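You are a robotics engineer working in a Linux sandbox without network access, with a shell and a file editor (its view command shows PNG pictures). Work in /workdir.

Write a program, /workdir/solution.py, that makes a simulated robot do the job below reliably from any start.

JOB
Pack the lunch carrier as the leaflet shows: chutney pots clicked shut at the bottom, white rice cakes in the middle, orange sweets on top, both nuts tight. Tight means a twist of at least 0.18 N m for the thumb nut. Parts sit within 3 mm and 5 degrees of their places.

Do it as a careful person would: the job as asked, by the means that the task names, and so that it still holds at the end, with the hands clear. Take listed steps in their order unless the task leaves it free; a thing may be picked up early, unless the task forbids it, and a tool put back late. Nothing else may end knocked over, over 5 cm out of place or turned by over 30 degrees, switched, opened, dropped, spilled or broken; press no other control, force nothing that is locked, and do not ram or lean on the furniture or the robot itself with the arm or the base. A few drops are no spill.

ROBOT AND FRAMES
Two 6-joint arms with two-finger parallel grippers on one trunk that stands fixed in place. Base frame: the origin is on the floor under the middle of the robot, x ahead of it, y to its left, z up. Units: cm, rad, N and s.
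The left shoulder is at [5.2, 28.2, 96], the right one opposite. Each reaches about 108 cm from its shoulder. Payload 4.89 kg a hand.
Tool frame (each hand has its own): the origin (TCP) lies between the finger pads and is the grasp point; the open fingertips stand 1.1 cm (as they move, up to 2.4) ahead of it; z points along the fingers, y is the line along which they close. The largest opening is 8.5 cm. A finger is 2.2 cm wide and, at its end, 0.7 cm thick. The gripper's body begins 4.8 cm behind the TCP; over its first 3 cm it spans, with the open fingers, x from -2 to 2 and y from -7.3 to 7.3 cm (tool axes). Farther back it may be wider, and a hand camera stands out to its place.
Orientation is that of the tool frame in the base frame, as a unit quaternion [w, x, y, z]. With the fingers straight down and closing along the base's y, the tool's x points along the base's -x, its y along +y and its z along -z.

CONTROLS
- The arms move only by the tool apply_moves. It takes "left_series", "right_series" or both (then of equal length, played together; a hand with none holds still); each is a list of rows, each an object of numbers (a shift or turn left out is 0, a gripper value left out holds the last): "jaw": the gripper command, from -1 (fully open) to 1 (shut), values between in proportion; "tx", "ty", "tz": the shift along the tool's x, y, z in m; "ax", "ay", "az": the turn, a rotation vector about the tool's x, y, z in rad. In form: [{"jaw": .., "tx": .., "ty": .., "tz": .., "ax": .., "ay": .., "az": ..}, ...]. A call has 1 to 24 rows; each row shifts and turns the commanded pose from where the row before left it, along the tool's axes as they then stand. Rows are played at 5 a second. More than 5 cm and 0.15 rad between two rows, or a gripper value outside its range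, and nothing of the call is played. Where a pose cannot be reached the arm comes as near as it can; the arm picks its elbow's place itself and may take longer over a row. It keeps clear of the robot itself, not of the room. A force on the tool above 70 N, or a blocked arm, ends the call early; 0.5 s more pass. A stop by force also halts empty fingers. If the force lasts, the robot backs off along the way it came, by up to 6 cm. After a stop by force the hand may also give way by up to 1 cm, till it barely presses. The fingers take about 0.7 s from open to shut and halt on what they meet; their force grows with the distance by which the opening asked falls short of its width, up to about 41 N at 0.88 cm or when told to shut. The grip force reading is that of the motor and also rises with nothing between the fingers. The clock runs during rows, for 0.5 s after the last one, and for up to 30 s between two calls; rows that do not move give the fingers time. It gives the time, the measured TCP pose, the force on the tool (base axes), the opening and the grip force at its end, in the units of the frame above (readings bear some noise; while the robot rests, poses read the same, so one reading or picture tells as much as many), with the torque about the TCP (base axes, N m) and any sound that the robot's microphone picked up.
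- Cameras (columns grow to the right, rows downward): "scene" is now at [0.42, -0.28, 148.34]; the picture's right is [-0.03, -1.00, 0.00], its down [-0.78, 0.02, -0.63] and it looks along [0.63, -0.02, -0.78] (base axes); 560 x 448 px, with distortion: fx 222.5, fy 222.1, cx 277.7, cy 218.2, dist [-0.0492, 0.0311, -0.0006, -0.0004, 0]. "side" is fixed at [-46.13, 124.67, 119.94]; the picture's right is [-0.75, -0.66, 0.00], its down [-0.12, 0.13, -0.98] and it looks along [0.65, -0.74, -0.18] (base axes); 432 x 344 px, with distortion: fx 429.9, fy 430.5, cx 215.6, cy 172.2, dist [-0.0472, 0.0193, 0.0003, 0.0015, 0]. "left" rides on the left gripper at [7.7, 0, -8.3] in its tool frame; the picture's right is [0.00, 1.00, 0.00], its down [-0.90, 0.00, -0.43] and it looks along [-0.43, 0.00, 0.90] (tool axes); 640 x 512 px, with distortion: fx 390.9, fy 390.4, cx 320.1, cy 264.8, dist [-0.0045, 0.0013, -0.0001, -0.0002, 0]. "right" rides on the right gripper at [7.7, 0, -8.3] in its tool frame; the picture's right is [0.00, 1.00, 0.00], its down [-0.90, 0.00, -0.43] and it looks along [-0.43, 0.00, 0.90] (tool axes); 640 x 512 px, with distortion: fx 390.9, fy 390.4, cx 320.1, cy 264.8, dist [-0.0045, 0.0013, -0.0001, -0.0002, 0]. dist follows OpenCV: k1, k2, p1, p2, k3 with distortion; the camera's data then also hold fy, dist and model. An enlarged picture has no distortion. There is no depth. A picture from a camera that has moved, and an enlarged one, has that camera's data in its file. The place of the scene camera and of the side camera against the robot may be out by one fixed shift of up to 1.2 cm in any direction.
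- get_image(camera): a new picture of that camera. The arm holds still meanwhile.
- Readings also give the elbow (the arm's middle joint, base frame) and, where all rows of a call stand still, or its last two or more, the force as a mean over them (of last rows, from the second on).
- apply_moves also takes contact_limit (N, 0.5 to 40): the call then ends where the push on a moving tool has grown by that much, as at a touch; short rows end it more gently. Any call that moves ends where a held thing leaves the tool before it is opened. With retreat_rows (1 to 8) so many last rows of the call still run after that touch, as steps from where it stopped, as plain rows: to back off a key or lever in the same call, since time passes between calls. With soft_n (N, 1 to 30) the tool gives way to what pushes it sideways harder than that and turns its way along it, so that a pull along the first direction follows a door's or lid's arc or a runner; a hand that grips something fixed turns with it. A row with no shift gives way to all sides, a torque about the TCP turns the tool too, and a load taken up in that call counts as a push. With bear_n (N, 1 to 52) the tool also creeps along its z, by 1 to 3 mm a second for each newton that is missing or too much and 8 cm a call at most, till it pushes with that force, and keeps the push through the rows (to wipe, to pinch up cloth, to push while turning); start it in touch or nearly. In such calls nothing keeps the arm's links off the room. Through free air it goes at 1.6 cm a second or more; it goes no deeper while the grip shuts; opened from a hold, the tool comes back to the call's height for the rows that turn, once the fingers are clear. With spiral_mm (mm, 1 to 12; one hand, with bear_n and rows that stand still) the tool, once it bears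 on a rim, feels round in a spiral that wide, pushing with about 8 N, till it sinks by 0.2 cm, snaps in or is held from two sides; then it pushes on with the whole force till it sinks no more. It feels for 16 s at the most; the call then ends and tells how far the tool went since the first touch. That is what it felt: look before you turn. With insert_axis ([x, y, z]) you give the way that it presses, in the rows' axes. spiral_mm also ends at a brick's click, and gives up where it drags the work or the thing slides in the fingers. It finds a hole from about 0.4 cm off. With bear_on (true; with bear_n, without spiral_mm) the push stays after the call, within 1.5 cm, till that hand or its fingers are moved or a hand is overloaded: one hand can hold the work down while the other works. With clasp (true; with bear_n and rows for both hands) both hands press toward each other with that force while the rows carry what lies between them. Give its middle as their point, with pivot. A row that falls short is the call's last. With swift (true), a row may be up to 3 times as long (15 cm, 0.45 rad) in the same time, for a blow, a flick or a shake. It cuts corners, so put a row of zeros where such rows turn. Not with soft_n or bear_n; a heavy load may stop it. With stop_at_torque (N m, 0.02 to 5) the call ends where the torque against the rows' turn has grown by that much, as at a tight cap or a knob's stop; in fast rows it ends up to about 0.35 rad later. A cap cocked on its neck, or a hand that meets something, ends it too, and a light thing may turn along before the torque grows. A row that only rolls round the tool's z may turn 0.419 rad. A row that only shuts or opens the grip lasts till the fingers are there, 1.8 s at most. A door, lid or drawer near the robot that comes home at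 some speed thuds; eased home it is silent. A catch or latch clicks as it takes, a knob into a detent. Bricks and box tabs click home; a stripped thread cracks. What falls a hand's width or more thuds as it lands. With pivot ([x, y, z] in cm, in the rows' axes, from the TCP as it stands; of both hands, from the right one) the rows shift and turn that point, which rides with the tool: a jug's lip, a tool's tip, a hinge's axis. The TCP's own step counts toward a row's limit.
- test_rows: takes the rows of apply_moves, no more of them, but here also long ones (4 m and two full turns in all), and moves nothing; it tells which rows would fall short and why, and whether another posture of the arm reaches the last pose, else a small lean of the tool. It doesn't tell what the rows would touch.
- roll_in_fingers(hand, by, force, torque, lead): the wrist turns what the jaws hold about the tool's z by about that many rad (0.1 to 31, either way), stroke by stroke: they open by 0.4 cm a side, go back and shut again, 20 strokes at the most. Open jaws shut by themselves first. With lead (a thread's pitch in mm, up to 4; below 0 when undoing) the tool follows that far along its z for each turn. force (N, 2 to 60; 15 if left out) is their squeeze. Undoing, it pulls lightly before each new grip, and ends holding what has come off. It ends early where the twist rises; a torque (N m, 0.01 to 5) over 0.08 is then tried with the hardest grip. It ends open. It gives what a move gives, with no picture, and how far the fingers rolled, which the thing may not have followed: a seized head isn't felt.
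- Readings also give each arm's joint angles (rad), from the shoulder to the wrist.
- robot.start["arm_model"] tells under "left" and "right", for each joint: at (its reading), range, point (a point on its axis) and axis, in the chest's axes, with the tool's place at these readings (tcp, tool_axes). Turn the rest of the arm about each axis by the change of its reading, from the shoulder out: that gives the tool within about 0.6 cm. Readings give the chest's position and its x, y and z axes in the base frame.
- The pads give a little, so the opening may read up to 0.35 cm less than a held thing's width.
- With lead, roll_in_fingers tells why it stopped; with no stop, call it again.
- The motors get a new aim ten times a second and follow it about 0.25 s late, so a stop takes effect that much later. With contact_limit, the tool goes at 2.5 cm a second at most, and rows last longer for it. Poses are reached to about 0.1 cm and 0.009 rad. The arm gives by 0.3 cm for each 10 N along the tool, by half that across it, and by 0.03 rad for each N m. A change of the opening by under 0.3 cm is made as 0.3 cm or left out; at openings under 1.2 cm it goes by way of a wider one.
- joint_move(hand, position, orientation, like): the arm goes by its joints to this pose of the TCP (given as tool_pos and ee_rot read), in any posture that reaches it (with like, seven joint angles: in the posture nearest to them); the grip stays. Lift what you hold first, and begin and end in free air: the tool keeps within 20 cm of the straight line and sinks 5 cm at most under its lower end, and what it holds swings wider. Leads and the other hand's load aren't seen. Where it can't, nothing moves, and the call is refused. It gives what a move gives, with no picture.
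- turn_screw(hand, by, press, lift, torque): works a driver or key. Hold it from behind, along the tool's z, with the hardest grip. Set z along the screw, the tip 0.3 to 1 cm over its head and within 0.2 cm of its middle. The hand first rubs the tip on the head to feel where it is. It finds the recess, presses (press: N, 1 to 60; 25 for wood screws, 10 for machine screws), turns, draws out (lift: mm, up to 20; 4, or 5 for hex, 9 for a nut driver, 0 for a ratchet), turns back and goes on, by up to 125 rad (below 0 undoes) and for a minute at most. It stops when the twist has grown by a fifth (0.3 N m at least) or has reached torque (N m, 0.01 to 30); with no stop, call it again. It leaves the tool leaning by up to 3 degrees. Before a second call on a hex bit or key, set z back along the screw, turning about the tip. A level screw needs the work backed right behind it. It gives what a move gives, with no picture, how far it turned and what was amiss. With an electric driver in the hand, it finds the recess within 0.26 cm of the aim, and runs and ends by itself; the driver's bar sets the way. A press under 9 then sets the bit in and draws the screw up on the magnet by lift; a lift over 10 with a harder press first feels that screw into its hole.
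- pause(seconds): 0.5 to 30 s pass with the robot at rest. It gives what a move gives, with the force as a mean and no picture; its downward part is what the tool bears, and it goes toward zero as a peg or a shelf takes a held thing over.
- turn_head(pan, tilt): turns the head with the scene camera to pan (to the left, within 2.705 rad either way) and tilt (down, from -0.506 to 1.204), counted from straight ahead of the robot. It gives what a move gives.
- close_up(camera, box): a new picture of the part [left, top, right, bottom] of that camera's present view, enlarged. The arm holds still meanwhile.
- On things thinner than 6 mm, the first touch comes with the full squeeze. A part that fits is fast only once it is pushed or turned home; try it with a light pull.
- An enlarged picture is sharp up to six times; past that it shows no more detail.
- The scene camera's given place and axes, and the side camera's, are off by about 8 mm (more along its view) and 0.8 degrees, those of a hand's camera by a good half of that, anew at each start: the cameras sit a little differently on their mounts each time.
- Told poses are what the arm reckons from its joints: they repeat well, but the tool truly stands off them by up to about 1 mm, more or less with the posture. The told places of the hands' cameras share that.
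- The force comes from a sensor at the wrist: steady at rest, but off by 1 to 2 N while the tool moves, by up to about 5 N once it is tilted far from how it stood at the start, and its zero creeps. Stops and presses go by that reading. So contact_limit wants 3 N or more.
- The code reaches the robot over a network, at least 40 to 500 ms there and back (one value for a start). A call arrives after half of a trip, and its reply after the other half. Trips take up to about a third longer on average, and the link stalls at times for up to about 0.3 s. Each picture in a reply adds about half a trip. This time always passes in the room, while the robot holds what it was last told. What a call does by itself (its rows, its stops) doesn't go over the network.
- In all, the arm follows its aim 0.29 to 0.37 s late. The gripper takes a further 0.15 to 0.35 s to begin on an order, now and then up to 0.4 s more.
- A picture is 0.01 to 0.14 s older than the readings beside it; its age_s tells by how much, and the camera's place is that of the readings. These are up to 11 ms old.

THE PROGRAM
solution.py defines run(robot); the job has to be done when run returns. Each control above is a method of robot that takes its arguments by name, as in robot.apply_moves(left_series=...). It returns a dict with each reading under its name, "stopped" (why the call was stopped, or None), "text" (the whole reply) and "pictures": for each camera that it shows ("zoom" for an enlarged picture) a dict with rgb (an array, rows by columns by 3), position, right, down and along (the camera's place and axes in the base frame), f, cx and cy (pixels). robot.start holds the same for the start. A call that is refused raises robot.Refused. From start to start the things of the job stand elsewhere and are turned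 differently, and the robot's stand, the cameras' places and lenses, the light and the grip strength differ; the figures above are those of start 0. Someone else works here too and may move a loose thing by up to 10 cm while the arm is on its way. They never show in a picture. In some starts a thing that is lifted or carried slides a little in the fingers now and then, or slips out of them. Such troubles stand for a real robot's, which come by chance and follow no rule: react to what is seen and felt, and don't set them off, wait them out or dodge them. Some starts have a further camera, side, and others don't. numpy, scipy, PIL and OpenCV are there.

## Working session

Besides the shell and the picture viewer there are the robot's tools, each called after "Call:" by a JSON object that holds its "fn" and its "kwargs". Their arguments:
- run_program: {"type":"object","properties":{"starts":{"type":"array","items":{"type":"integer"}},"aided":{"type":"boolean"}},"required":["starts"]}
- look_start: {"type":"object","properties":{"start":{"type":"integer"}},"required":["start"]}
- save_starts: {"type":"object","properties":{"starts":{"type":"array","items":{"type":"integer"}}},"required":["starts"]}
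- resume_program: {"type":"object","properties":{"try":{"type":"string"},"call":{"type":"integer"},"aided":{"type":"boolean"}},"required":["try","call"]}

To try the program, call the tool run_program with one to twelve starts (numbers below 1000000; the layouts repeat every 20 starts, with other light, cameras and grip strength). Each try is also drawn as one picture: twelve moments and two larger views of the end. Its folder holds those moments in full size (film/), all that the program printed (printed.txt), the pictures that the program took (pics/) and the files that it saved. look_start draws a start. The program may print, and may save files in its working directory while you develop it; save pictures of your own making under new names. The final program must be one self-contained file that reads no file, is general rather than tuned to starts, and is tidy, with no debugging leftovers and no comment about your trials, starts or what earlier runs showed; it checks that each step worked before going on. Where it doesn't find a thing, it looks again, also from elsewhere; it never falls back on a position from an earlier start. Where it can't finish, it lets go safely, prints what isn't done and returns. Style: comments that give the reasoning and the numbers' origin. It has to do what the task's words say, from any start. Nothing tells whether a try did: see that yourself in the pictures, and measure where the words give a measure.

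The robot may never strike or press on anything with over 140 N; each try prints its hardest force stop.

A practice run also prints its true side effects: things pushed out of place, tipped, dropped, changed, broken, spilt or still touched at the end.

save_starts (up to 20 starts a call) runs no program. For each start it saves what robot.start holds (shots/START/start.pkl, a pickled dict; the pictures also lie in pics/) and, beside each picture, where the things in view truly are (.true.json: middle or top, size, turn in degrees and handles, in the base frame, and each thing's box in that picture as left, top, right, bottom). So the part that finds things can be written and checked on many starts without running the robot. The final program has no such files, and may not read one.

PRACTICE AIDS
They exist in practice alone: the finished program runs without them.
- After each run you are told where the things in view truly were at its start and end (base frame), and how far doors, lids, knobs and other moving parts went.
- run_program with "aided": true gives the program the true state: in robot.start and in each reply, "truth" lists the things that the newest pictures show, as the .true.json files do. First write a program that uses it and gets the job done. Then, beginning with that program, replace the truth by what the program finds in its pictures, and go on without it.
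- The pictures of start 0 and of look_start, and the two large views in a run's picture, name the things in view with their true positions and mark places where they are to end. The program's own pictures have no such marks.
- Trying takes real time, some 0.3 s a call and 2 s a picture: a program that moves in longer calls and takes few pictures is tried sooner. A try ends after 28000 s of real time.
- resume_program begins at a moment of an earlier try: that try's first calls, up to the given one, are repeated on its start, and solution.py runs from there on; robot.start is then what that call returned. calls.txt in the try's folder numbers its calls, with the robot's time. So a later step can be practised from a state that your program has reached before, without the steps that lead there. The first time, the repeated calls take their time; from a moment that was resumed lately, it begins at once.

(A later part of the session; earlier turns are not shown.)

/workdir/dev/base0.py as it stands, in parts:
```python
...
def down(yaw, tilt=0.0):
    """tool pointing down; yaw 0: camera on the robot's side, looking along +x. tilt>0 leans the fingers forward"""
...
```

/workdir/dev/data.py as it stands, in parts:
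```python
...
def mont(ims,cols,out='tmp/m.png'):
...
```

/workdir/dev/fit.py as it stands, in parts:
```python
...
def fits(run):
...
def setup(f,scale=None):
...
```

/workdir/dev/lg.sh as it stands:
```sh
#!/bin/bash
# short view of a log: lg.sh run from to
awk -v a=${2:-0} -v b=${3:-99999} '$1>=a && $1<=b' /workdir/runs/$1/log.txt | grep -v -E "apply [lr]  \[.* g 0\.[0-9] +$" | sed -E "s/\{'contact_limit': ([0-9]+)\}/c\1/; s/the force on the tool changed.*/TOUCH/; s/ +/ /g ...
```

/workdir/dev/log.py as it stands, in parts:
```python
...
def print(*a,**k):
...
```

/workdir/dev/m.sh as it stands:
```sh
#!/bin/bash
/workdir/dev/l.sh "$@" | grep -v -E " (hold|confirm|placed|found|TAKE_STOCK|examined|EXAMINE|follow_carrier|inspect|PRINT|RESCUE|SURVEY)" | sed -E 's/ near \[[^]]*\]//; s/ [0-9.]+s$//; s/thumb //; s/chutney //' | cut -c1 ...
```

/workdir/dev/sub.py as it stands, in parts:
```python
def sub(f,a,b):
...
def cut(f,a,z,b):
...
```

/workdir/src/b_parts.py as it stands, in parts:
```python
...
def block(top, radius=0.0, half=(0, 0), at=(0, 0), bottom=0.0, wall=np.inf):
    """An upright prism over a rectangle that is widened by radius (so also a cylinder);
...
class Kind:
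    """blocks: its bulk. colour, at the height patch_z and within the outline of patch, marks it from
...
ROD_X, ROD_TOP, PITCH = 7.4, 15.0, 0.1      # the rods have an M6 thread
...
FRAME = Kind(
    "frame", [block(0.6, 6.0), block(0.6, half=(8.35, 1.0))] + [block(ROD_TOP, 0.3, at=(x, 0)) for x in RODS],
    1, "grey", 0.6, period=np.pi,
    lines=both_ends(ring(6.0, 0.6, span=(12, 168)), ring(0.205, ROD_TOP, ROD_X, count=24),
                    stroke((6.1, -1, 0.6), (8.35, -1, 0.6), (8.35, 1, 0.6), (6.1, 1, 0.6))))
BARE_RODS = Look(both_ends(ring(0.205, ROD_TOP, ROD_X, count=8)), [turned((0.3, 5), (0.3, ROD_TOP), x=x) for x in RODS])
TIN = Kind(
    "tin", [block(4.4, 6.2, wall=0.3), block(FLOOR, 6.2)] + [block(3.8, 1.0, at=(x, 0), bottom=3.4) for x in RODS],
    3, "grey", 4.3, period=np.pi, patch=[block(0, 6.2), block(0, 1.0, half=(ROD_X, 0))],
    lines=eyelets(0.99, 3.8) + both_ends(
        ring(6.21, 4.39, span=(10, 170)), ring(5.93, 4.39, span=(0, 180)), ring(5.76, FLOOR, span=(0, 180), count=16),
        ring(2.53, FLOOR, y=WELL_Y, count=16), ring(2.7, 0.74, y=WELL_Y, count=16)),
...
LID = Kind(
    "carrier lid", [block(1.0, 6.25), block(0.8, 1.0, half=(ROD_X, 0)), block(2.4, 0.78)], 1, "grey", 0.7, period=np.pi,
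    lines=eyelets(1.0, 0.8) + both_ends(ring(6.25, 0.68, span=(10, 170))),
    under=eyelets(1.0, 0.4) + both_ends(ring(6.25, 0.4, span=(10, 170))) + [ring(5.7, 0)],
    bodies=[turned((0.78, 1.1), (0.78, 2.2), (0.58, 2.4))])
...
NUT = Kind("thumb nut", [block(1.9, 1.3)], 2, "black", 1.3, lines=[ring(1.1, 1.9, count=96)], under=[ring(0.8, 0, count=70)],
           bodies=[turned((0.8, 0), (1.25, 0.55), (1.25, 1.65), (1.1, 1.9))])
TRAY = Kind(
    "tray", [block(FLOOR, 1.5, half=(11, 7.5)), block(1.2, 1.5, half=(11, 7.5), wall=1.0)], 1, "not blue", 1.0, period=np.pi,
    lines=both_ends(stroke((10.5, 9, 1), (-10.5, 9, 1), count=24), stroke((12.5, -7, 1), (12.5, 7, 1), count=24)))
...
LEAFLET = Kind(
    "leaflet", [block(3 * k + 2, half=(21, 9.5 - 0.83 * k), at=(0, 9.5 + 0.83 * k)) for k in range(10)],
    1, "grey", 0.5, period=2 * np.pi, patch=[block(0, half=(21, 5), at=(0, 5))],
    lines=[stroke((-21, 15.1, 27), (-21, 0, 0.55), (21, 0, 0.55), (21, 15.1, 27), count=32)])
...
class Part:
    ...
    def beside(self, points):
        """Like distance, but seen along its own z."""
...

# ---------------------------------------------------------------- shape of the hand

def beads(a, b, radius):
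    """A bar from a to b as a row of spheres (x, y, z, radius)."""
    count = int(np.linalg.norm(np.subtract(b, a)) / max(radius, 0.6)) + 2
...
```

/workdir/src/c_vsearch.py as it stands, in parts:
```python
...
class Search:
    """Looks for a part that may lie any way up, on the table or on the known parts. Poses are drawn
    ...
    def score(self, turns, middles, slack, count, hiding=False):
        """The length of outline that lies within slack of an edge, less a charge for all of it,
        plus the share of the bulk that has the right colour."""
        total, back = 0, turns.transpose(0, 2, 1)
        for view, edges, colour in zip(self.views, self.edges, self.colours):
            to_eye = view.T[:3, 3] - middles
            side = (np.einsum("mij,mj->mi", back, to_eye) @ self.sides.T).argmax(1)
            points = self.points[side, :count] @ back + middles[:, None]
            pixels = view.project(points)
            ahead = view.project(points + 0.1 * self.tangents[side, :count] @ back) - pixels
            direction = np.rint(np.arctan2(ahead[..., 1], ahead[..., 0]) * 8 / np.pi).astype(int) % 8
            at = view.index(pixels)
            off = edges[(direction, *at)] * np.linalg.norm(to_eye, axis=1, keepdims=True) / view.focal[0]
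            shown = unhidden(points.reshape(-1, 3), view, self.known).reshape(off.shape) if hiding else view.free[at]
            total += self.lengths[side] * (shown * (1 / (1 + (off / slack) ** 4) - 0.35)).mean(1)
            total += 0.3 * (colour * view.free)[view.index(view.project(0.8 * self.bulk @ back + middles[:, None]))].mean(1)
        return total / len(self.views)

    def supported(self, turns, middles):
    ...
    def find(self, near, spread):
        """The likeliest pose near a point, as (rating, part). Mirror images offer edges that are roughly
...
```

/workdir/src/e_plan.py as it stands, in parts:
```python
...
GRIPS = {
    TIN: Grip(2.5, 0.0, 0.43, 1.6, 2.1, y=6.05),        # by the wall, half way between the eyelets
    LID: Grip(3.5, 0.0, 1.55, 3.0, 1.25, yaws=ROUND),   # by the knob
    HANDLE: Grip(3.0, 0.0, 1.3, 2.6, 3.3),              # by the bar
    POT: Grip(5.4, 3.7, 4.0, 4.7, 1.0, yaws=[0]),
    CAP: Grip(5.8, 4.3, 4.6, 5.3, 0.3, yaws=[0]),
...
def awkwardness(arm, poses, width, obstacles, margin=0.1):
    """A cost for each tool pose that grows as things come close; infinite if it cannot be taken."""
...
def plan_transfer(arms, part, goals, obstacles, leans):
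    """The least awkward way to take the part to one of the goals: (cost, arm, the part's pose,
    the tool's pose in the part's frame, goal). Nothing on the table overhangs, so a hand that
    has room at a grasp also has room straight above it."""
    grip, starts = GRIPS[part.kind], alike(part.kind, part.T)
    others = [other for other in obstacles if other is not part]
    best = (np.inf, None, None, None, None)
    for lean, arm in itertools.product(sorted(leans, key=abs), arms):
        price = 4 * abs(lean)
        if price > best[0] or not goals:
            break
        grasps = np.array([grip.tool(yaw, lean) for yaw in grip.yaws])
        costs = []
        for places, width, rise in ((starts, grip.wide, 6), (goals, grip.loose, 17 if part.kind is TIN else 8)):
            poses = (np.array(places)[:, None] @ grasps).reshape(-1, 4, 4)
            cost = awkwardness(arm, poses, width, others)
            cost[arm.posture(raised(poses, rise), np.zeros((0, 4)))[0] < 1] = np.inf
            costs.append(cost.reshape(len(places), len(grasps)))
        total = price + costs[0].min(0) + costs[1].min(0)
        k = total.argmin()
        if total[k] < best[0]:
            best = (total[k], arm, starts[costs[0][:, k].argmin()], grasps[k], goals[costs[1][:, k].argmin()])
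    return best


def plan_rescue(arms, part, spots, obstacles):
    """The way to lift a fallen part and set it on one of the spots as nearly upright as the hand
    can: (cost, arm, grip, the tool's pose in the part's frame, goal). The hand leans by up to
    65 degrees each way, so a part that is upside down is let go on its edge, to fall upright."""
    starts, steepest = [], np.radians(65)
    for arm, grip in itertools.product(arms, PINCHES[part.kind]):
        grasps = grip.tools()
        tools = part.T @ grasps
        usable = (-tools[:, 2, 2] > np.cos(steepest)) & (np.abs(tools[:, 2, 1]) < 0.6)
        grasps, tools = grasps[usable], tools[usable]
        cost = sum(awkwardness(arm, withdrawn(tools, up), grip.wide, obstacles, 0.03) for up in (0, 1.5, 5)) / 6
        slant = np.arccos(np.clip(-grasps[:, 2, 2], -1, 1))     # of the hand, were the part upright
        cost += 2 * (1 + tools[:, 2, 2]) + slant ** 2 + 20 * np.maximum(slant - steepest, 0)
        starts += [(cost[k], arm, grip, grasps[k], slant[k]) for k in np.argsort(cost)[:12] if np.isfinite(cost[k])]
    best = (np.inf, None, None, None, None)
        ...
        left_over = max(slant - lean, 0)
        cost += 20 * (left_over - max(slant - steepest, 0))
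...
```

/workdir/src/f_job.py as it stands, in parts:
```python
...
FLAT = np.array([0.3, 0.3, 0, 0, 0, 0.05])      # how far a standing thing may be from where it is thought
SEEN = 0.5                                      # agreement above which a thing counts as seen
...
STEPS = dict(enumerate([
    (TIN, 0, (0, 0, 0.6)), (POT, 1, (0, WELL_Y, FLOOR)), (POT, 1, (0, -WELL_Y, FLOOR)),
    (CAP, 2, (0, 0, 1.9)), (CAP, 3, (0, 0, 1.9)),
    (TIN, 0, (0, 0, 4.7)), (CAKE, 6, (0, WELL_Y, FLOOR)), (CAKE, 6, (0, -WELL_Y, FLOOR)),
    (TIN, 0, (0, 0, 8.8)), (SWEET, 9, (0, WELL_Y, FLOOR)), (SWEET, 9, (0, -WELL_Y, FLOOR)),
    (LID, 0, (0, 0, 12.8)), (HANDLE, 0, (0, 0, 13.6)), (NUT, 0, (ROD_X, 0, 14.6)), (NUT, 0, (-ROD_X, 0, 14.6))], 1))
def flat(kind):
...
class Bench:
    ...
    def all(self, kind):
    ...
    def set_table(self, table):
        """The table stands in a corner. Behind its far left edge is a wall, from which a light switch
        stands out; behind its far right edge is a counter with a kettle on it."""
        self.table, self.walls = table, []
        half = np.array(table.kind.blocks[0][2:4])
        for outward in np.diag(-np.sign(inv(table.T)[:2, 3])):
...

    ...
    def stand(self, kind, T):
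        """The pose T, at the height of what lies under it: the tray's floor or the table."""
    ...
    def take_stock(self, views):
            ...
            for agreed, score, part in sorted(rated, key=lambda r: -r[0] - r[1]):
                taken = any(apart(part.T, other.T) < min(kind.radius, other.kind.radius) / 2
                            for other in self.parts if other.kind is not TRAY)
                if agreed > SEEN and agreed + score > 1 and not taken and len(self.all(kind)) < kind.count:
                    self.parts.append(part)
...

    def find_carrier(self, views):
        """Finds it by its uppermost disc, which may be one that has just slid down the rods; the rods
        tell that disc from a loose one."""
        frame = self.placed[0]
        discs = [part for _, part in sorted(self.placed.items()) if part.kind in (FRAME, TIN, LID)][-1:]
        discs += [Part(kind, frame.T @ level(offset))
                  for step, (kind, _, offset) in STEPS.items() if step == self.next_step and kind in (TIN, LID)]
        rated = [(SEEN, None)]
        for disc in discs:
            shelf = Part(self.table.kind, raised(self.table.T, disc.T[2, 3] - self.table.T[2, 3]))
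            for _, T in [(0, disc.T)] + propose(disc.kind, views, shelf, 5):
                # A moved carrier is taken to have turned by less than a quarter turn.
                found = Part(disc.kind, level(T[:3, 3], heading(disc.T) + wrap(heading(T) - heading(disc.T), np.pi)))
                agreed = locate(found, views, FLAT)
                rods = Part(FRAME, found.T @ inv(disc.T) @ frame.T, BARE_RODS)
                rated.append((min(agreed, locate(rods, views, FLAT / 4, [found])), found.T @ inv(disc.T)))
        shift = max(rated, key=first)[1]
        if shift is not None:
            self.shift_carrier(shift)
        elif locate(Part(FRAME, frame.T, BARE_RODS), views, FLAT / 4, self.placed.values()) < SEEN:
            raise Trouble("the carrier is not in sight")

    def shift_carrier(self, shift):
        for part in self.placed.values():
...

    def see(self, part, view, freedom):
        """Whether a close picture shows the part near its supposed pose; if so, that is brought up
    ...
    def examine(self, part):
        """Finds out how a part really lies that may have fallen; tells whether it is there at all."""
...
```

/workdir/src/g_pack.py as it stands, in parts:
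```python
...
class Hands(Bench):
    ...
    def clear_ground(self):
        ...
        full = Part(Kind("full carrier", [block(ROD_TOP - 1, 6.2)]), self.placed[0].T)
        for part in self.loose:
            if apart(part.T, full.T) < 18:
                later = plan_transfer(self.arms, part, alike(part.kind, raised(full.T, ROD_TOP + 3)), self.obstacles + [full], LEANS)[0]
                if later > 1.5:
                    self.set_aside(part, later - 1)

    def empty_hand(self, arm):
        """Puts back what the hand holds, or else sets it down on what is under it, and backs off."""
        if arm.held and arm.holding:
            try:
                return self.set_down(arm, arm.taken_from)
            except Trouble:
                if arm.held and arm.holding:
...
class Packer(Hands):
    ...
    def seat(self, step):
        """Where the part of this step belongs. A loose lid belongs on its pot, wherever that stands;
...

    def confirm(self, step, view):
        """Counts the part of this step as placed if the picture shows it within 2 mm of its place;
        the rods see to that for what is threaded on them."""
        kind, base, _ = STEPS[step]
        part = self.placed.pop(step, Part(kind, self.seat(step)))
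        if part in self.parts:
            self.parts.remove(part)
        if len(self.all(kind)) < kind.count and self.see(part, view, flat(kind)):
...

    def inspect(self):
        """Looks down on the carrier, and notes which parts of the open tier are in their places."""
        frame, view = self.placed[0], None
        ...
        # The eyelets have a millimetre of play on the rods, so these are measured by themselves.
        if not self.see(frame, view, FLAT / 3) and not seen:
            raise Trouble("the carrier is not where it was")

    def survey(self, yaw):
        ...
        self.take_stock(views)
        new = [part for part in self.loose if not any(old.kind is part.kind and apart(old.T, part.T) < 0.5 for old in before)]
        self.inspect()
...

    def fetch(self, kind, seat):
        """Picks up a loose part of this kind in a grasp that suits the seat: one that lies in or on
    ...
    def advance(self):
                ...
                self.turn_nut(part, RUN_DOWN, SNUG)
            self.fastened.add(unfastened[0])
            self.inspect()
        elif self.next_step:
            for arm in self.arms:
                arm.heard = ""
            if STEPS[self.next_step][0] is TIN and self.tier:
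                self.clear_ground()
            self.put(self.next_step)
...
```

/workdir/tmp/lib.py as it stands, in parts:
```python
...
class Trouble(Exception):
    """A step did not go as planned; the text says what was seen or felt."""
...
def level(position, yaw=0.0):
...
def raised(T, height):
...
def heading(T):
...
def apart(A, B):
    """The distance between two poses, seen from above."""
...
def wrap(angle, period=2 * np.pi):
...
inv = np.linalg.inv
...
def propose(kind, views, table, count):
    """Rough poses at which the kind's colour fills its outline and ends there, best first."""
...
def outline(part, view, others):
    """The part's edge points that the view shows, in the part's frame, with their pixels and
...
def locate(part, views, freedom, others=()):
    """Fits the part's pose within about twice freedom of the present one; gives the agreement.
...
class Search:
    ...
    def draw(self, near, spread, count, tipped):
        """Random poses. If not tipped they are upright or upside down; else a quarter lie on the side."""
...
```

View /workdir/tmp/m.png

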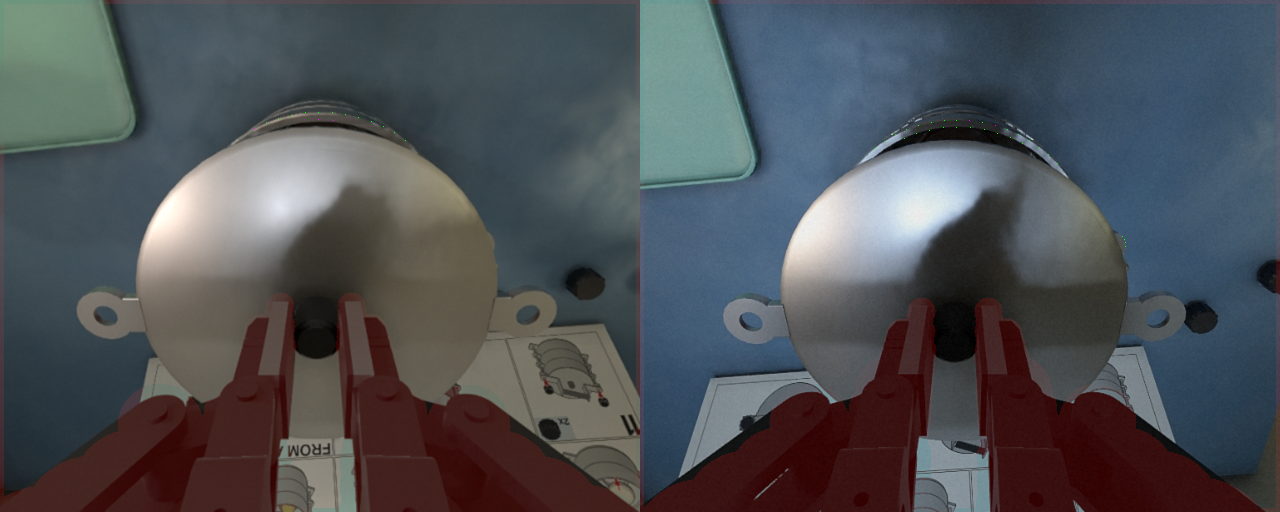

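```bash
cd /workdir && grep found runs/031_start10/log.txt | sed -n '1,3p' | grep -o -E "^ *[0-9]+|(carrier lid|frame|leaflet)\[[^]]*\]" | tr '\n' ' '; echo; dev/lg.sh 031_start11 727 760 | grep -E "found|search|examined" | cut -c1-200; grep found runs/031_start11/log.txt | tail -2 | head -1 | cut -c1-400; export OMP_NUM_THREADS=1; python3 - <<'E'
import sys; sys.path.insert(0,'dev')
from fit import *
ims=[]
for run,lo,hi in (('031_start10',560,575),('031_start11',740,752)):
    F=[f for f in fits(run) if f['by']=='take_stock' and f['kind']=='carrier lid' and lo<f['n']<hi]
    print([(f['T'][:2,3].round(0),round(f['q'],2)) for f in F])
    f=max(F,key=lambda f:f['q']); p,V,O=setup(f); p.T=f['T']; print([len(outline(p,v,O)[0]) for v in V]); ims.append(draw(max(V,key=lambda v:len(outline(p,v,O)[0])),[p],1,O))
mont(ims,2)
E
```

```text
  41 leaflet[86.  11.1 74. ] frame[71.   3.6 74. ] carrier lid[ 95.1 -12.4  74. ]  572 frame[71.   3.5 74. ] leaflet[86.  11.2 74. ] carrier lid[79.8 26.  74. ]  594 frame[71.   3.5 74. ] leaflet[86.  11.1 74. ] 
748 found 17 frame[76.4 0.7 74] leaflet[84.4 13.7 74] tray[84.9 -26.2 74] handle[79.2 13.8 74] thumb nut[63.6 28.3 74] thumb nut[68.1 22.9 74]
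750 search carrier lid[90.1 20.6 78.8]t133 near [70.45 0.59 94.91] views 8 score 0.17 q 0.77 err [23.49 19.36 -1.39] tilt 53 yaw 28.9 25s
759 search carrier lid[87.5 21.4 76.4]t179 near [89.49 19.96 78.01] views 4 score 0.12 q 0.62 err [21.48 20.76 -4.24] tilt 53 yaw -33.6 14s
759 examined True carrier lid[87.5 21.4 76.4]t179
 748 1511.0   found 17 frame[76.4  0.7 74. ] leaflet[84.4 13.7 74. ] tray[ 84.9 -26.2  74. ] handle[79.2 13.8 74. ] thumb nut[63.6 28.3 74. ] thumb nut[68.1 22.9 74. ]
[(array([80., 26.]), np.float64(0.8)), (array([103.,   3.]), np.float64(0.71)), (array([71.,  3.]), np.float64(0.36)), (array([84., 30.]), np.float64(0.7))]
[0, 10, 10, 23, 7, 5, 8, 24]
[(array([78., 29.]), np.float64(0.51)), (array([71.,  2.]), np.float64(0.07)), (array([101.,   6.]), np.float64(0.45)), (array([74., 24.]), np.float64(0.16))]
[0, 8, 16, 21, 0, 0, 12, 21]
```

View /workdir/tmp/m.png

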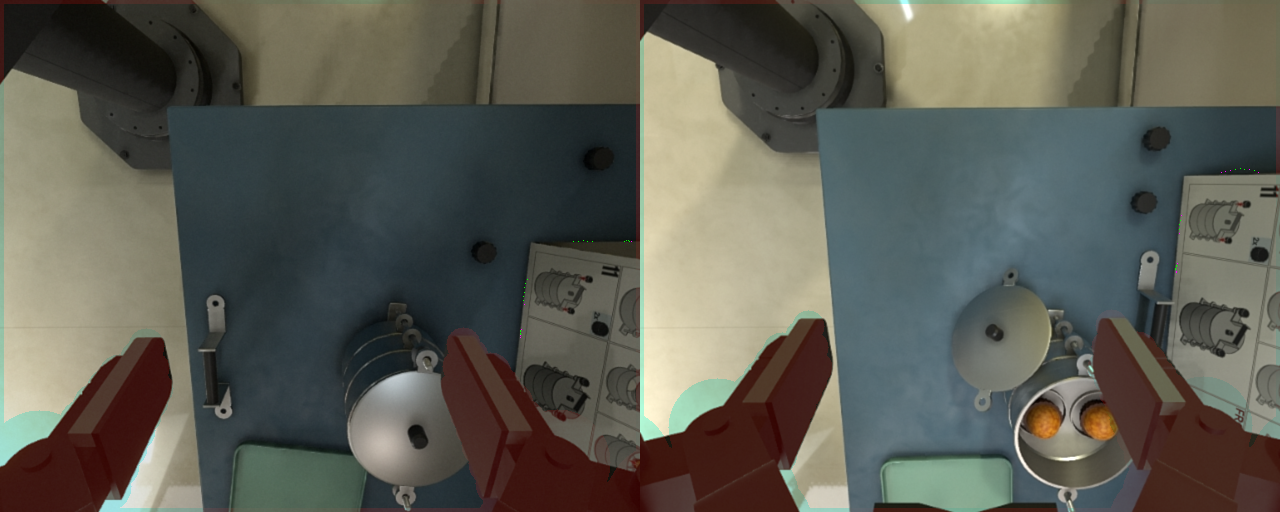

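```bash
cd /workdir && cat > /tmp/e.py <<'E'
import sys; sys.path.insert(0,'/workdir/dev')
from sub import *
f='src/b_parts.py'
sub(f,'''

# ---------------------------------------------------------------- shape of the hand
''','''

def in_leaflet(kind, middles, known):
    """Whether a part would be inside the leaflet's stand. So little of it would show there that any edge fits."""
    return sum((other.beside(middles) < -kind.radius / 2 for other in known if other.kind is LEAFLET), 0 * middles[..., 0]) > 0


# ---------------------------------------------------------------- shape of the hand
''')
f='src/c_vsearch.py'
sub(f,'''        return total / len(self.views)
''','''        return total / len(self.views) - in_leaflet(self.kind, middles, self.known)
''')
f='src/e_plan.py'
sub(f,'''    starts, steepest = [], np.radians(65)
''','''    starts, steepest = [], np.radians(65)
    others = [other for other in obstacles if other is not part]
''')
sub(f,'''            others = [other for other in obstacles if other is not part]
            total =''','''            total =''')
sub(f,'''for up in (0, 1.5, 5)) / 6
''','''for up in (0, 1.5, 3, 5)) / 8
        cost[np.isinf(awkwardness(arm, tools, grip.width, others, 0.03))] = np.inf
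''')
f='src/f_job.py'
sub(f,'''stands out; behind its far right edge is a counter with a kettle on it."""
        self.table, self.walls = table, []
''','''stands out; behind its far right edge is a counter with a kettle on it. The arms stand on a
        shelf, 16 cm under their shoulders."""
        shelf = Kind("shelf", [block(0, half=(14, 60), at=(7, 0), bottom=-8)])
        self.table, self.walls = table, [Part(shelf, raised(level(self.robot.start["chest position"]), -16))]
''')
sub(f,'''                taken = any(apart(part.T, other.T) < min(kind.radius, other.kind.radius) / 2
                            for other in self.parts if other.kind is not TRAY)
''','''                taken = in_leaflet(kind, part.middle, self.parts) or any(
                    apart(part.T, other.T) < min(kind.radius, other.kind.radius) / 2 for other in self.parts if other.kind is not TRAY)
''')
cut(f,'''    def find_carrier''','''    def shift_carrier''','''    def find_carrier(self, views):
        """Finds it by its uppermost disc, which may be one that has just slid down the rods. Its height
        tells that disc from a loose one, or else the rods do. If something covers it, it is left as it was."""
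        frame = self.placed[0]
        discs = [part for _, part in sorted(self.placed.items()) if part.kind in (FRAME, TIN, LID)][-1:]
        discs += [Part(kind, frame.T @ level(offset))
                  for step, (kind, _, offset) in STEPS.items() if step == self.next_step and kind in (TIN, LID)]
        rated = [(SEEN, np.eye(4))]
        for disc in discs:
            height = disc.T[2, 3] - self.table.T[2, 3]
            for _, T in [(0, disc.T)] + propose(disc.kind, views, Part(self.table.kind, raised(self.table.T, height)), 5):
                # A moved carrier is taken to have turned by less than a quarter turn.
                found = Part(disc.kind, level(T[:3, 3], heading(disc.T) + wrap(heading(T) - heading(disc.T), np.pi)))
                rest = [Part(part.kind, found.T @ inv(disc.T) @ part.T) for part in self.placed.values() if part is not disc]
                agreed = locate(found, views, FLAT, rest)
                shift = found.T @ inv(disc.T)
                if height < 3:
                    agreed = min(agreed, locate(Part(FRAME, shift @ frame.T, BARE_RODS), views, FLAT / 4, [found]))
                rated.append((agreed, shift))
        self.shift_carrier(max(rated, key=first)[1])

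''')
f='src/g_pack.py'
cut(f,'''    def confirm(self''','''    def inspect''','''    def accept(self, step, part):
        """Counts the part as placed if it sits within 2 mm of the step's place; the rods see to that
        for what is threaded on them. A fastened part sits lower than it was set down."""
        kind, base, _ = STEPS[step]
        off = inv(self.seat(step)) @ part.T
        if (part.kind is kind and np.hypot(*off[:2, 3]) < (0.2 if base else 0.7) and -0.9 < off[2, 3] < 0.25
                and not (kind.period and abs(wrap(heading(off), kind.period)) > 0.08)):
            self.placed[step] = part
        return step in self.placed

    def confirm(self, step, view):
        """Looks for the part of this step at its place, unless all of its kind are known to be elsewhere."""
        kind = STEPS[step][0]
        part = self.placed.pop(step, Part(kind, self.seat(step)))
        self.parts = [other for other in self.parts if other.kind is not kind or np.linalg.norm(other.middle - part.middle) > 0.7]
        if len(self.all(kind)) < kind.count and self.see(part, view, flat(kind)):
            self.parts.append(part)
            self.accept(step, part)
        return step in self.placed

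''')
sub(f,'''and notes which parts of the open tier are in their places."""''','''and notes which parts of the open tier are in their places;
        tells whether the carrier is there."""''')
sub(f,'''        if not self.see(frame, view, FLAT / 3) and not seen:
            raise Trouble("the carrier is not where it was")
''','''        return self.see(frame, view, FLAT / 3) or seen
''')
cut(f,'''        new = [part for part in self.loose if not any''','''    def fetch''','''        for part in self.loose:
            if not any(old.kind is part.kind and apart(old.T, part.T) < 0.5 for old in before):
                self.examine(part)
        seen = self.inspect()
        for kind in GRIPS:
            if len(self.all(kind)) < kind.count:
                self.parts.append(Search(kind, views, self.parts, self.table).find(self.last_seen, 10)[1])
                self.examine(self.parts[-1])
        if not seen and not any(apart(part.T, self.placed[0].T) < ROD_X for part in self.loose):
            raise Trouble("the carrier is not in sight")

''')
sub(f,'''            self.fastened.add(unfastened[0])
            self.inspect()
        elif self.next_step:
''','''            self.fastened.add(unfastened[0])
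            if not self.inspect():
                raise Trouble("the carrier is not where it was")
        elif self.next_step:
            if any(self.accept(self.next_step, part) for part in self.loose):   # it has fallen into place
                return
''')
sub(f,'''        kind, base, _ = STEPS[step]
        arm, goal = self.fetch''','''        kind, base, _ = STEPS[step]
        if kind is NUT:
            self.fastened.discard(step)
        arm, goal = self.fetch''')
E
python3 /tmp/e.py; dev/build.sh; export OMP_NUM_THREADS=1; python3 dev/t_car.py 031_start1:3 031_start2:0 031_start4:1 031_start10:0 031_start11:0 & python3 dev/t_search.py 031_start11:750:lid:8 031_start2:614:nut:4 031_start4:705:nut:4 031_start1:707:nut:8 031_start1:715:nut:4; wait; cat dev/t_search.py
```

```text
start11 750 lid 8 rating 0.11 q 0.65 t128 [ 1.07 -0.   -1.05 53.  ] 35s
start2 614 nut 4 rating 0.86 q 0.81 t0 [-0.05 -0.08  0.01  0.  ] 12s
start4 705 nut 4 rating 0.77 q 0.82 t89 [-0.05  0.03 -0.07 90.  ] 11s
start1 707 nut 8 rating 0.33 q 0.80 t89 [ 0.04  0.06  0.03 90.  ] 35s
start1 715 nut 4 rating 0.41 q 0.69 t89 [ 0.02  0.06  0.05 90.  ] 11s
import sys; sys.path.insert(0,'dev')
from fit import *
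cache={}; ims=[]
for a in sys.argv[1:]:
    w=a.split(':')
    if len(w)==4: run=w.pop(0); cache={run:fits(run)}
    f=[f for f in cache[run] if f['by']=='search' and abs(f['n']-int(w[0]))<(1 if w[2]=='4' else 40) and w[1] in f['kind'] and (len(f['views'])>4)==(w[2]=='8')][0]
    p,V,O=setup(f); d=list(pickle.load(open(f'runs/{run}/ck.pkl','rb')).values())[0]; table=Part(Kind('table',d['table'][1]),d['table'][0]); t=time.time()
    s,p=Search(p.kind,V,O,table).find(f['T0'][:3,3],f['freedom'])
    print(run[4:],*w,'rating %.2f q %.2f t%d'%(s,agreement(p,V,O),np.degrees(tilt(p.T))),terr(p,[t for v in V for t in v.truth or []])[[0,1,2,4]],'%.0fs'%(time.time()-t),flush=True)
    ims+=[crop(v,p,p.kind.radius*1.3+1,220,O) for v in V[:4]]
if os.environ.get('DRAW'): mont(ims,4)Traceback (most recent call last):
  File "/workdir/dev/t_car.py", line 7, in <module>
    s=Bench.__new__(Bench); s.set_table(Part(Kind('table',d['table'][1]),d['table'][0])); s.parts=[Part(KN[k],T) for k,T in d['parts']]; s.placed={k:s.parts[i] for k,i in d['placed'].items()}
                            ~~~~~~~~~~~^^^^^^^^^^^^^^^^^^^^^^^^^^^^^^^^^^^^^^^^^^^^^^^^^
  File "tmp/lib.py", line 1062, in set_table
    self.table, self.walls = table, [Part(shelf, raised(level(self.robot.start["chest position"]), -16))]
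                                                              ^^^^^^^^^^
AttributeError: 'Bench' object has no attribute 'robot'
```

```bash
cd /workdir && export OMP_NUM_THREADS=1; sed -i "s/s=Bench.__new__(Bench); /s=Bench.__new__(Bench); s.robot=type('R',(),dict(start={'chest position':(0,0,96)})); /" dev/*.py; python3 dev/t_car.py 031_start1:3 031_start2:0 031_start4:1 031_start10:0 031_start11:0 031_start1:0 031_start4:0; cat dev/both.sh; dev/both.sh dev/fake.py | grep -o -E "^[0-9]+|TROUBLE.*|\*[^|]*|Trouble[^|]*|rows.*" | tr '\n' ' ' | sed 's/s \([0-9]\)/s\n\1/g'
```

```text
031_start1:3 13  88 86 17 11 09 08 [0.03 0.04 0.01 0.15 0.  ]
031_start2:0 13  85 83 03 18 05 12 [ 0.03 -0.06 -0.01  0.04  0.  ]
031_start4:1 13  79 79 18 09 09 09 [-0.08  0.02  0.01 -1.17  0.  ]
031_start10:0 11  29 28 14 06 14 07 91 91 15 07 12 06 [ 0.03  0.13 -0.03  0.26  0.  ]
031_start11:0 11  86 86 08 18 15 12 41 40 07 21 12 04 [-0.1   0.17 -0.    0.17  0.  ]
031_start1:0 1  92/70 70/03 92/70 74/11 11/03 10/08 [0.01 0.04 0.01 0.05 0.  ]
031_start4:0 5  88/56 58/04 88/57 74/06 14/02 12/09 23 24 16 23 13 09 [-0.13  0.05  0.01 -0.18  0.  ]
#!/bin/bash
export OMP_NUM_THREADS=1 OPENBLAS_NUM_THREADS=1; cd /workdir
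python3 $1 $(seq 0 9) > tmp/a.txt 2>&1 & python3 $1 $(seq 10 14) 16 17 18 19 > tmp/b.txt 2>&1; wait; cat tmp/a.txt tmp/b.txt
0 *hand L0 1.0 rows
2357 7s
1 *hand L0 0.4 *swee R40 4.9 rows
2487 7s
2 *hand L0 0.3 rows
2291 7s
3 rows
2198 8s
4 *hand L0 0.1 rows
2247 5s
5 *hand L0 1.8 rows
2238 7s
6 *hand L0 0.0 rows
2266 6s
7 *hand L0 0.7 rows
2368 8s
8 *hand L0 0.8 rows
2375 6s
9 *hand L0 0.2 rows
2395 5s
10 *hand L0 0.1 rows
2209 7s
11 *lid R40 3.8 rows
2505 10s
12 *hand L0 0.2 rows
2295 9s
13 *hand L0 0.1 rows
2298 7s
14 *hand L0 0.0 rows
2278 6s
16 *hand L0 0.6 rows
2271 5s
17 *hand L0 0.4 rows
2383 5s
18 *hand L0 0.3 rows
2364 5s
19 *hand L0 0.1 rows
2254 5s 
```

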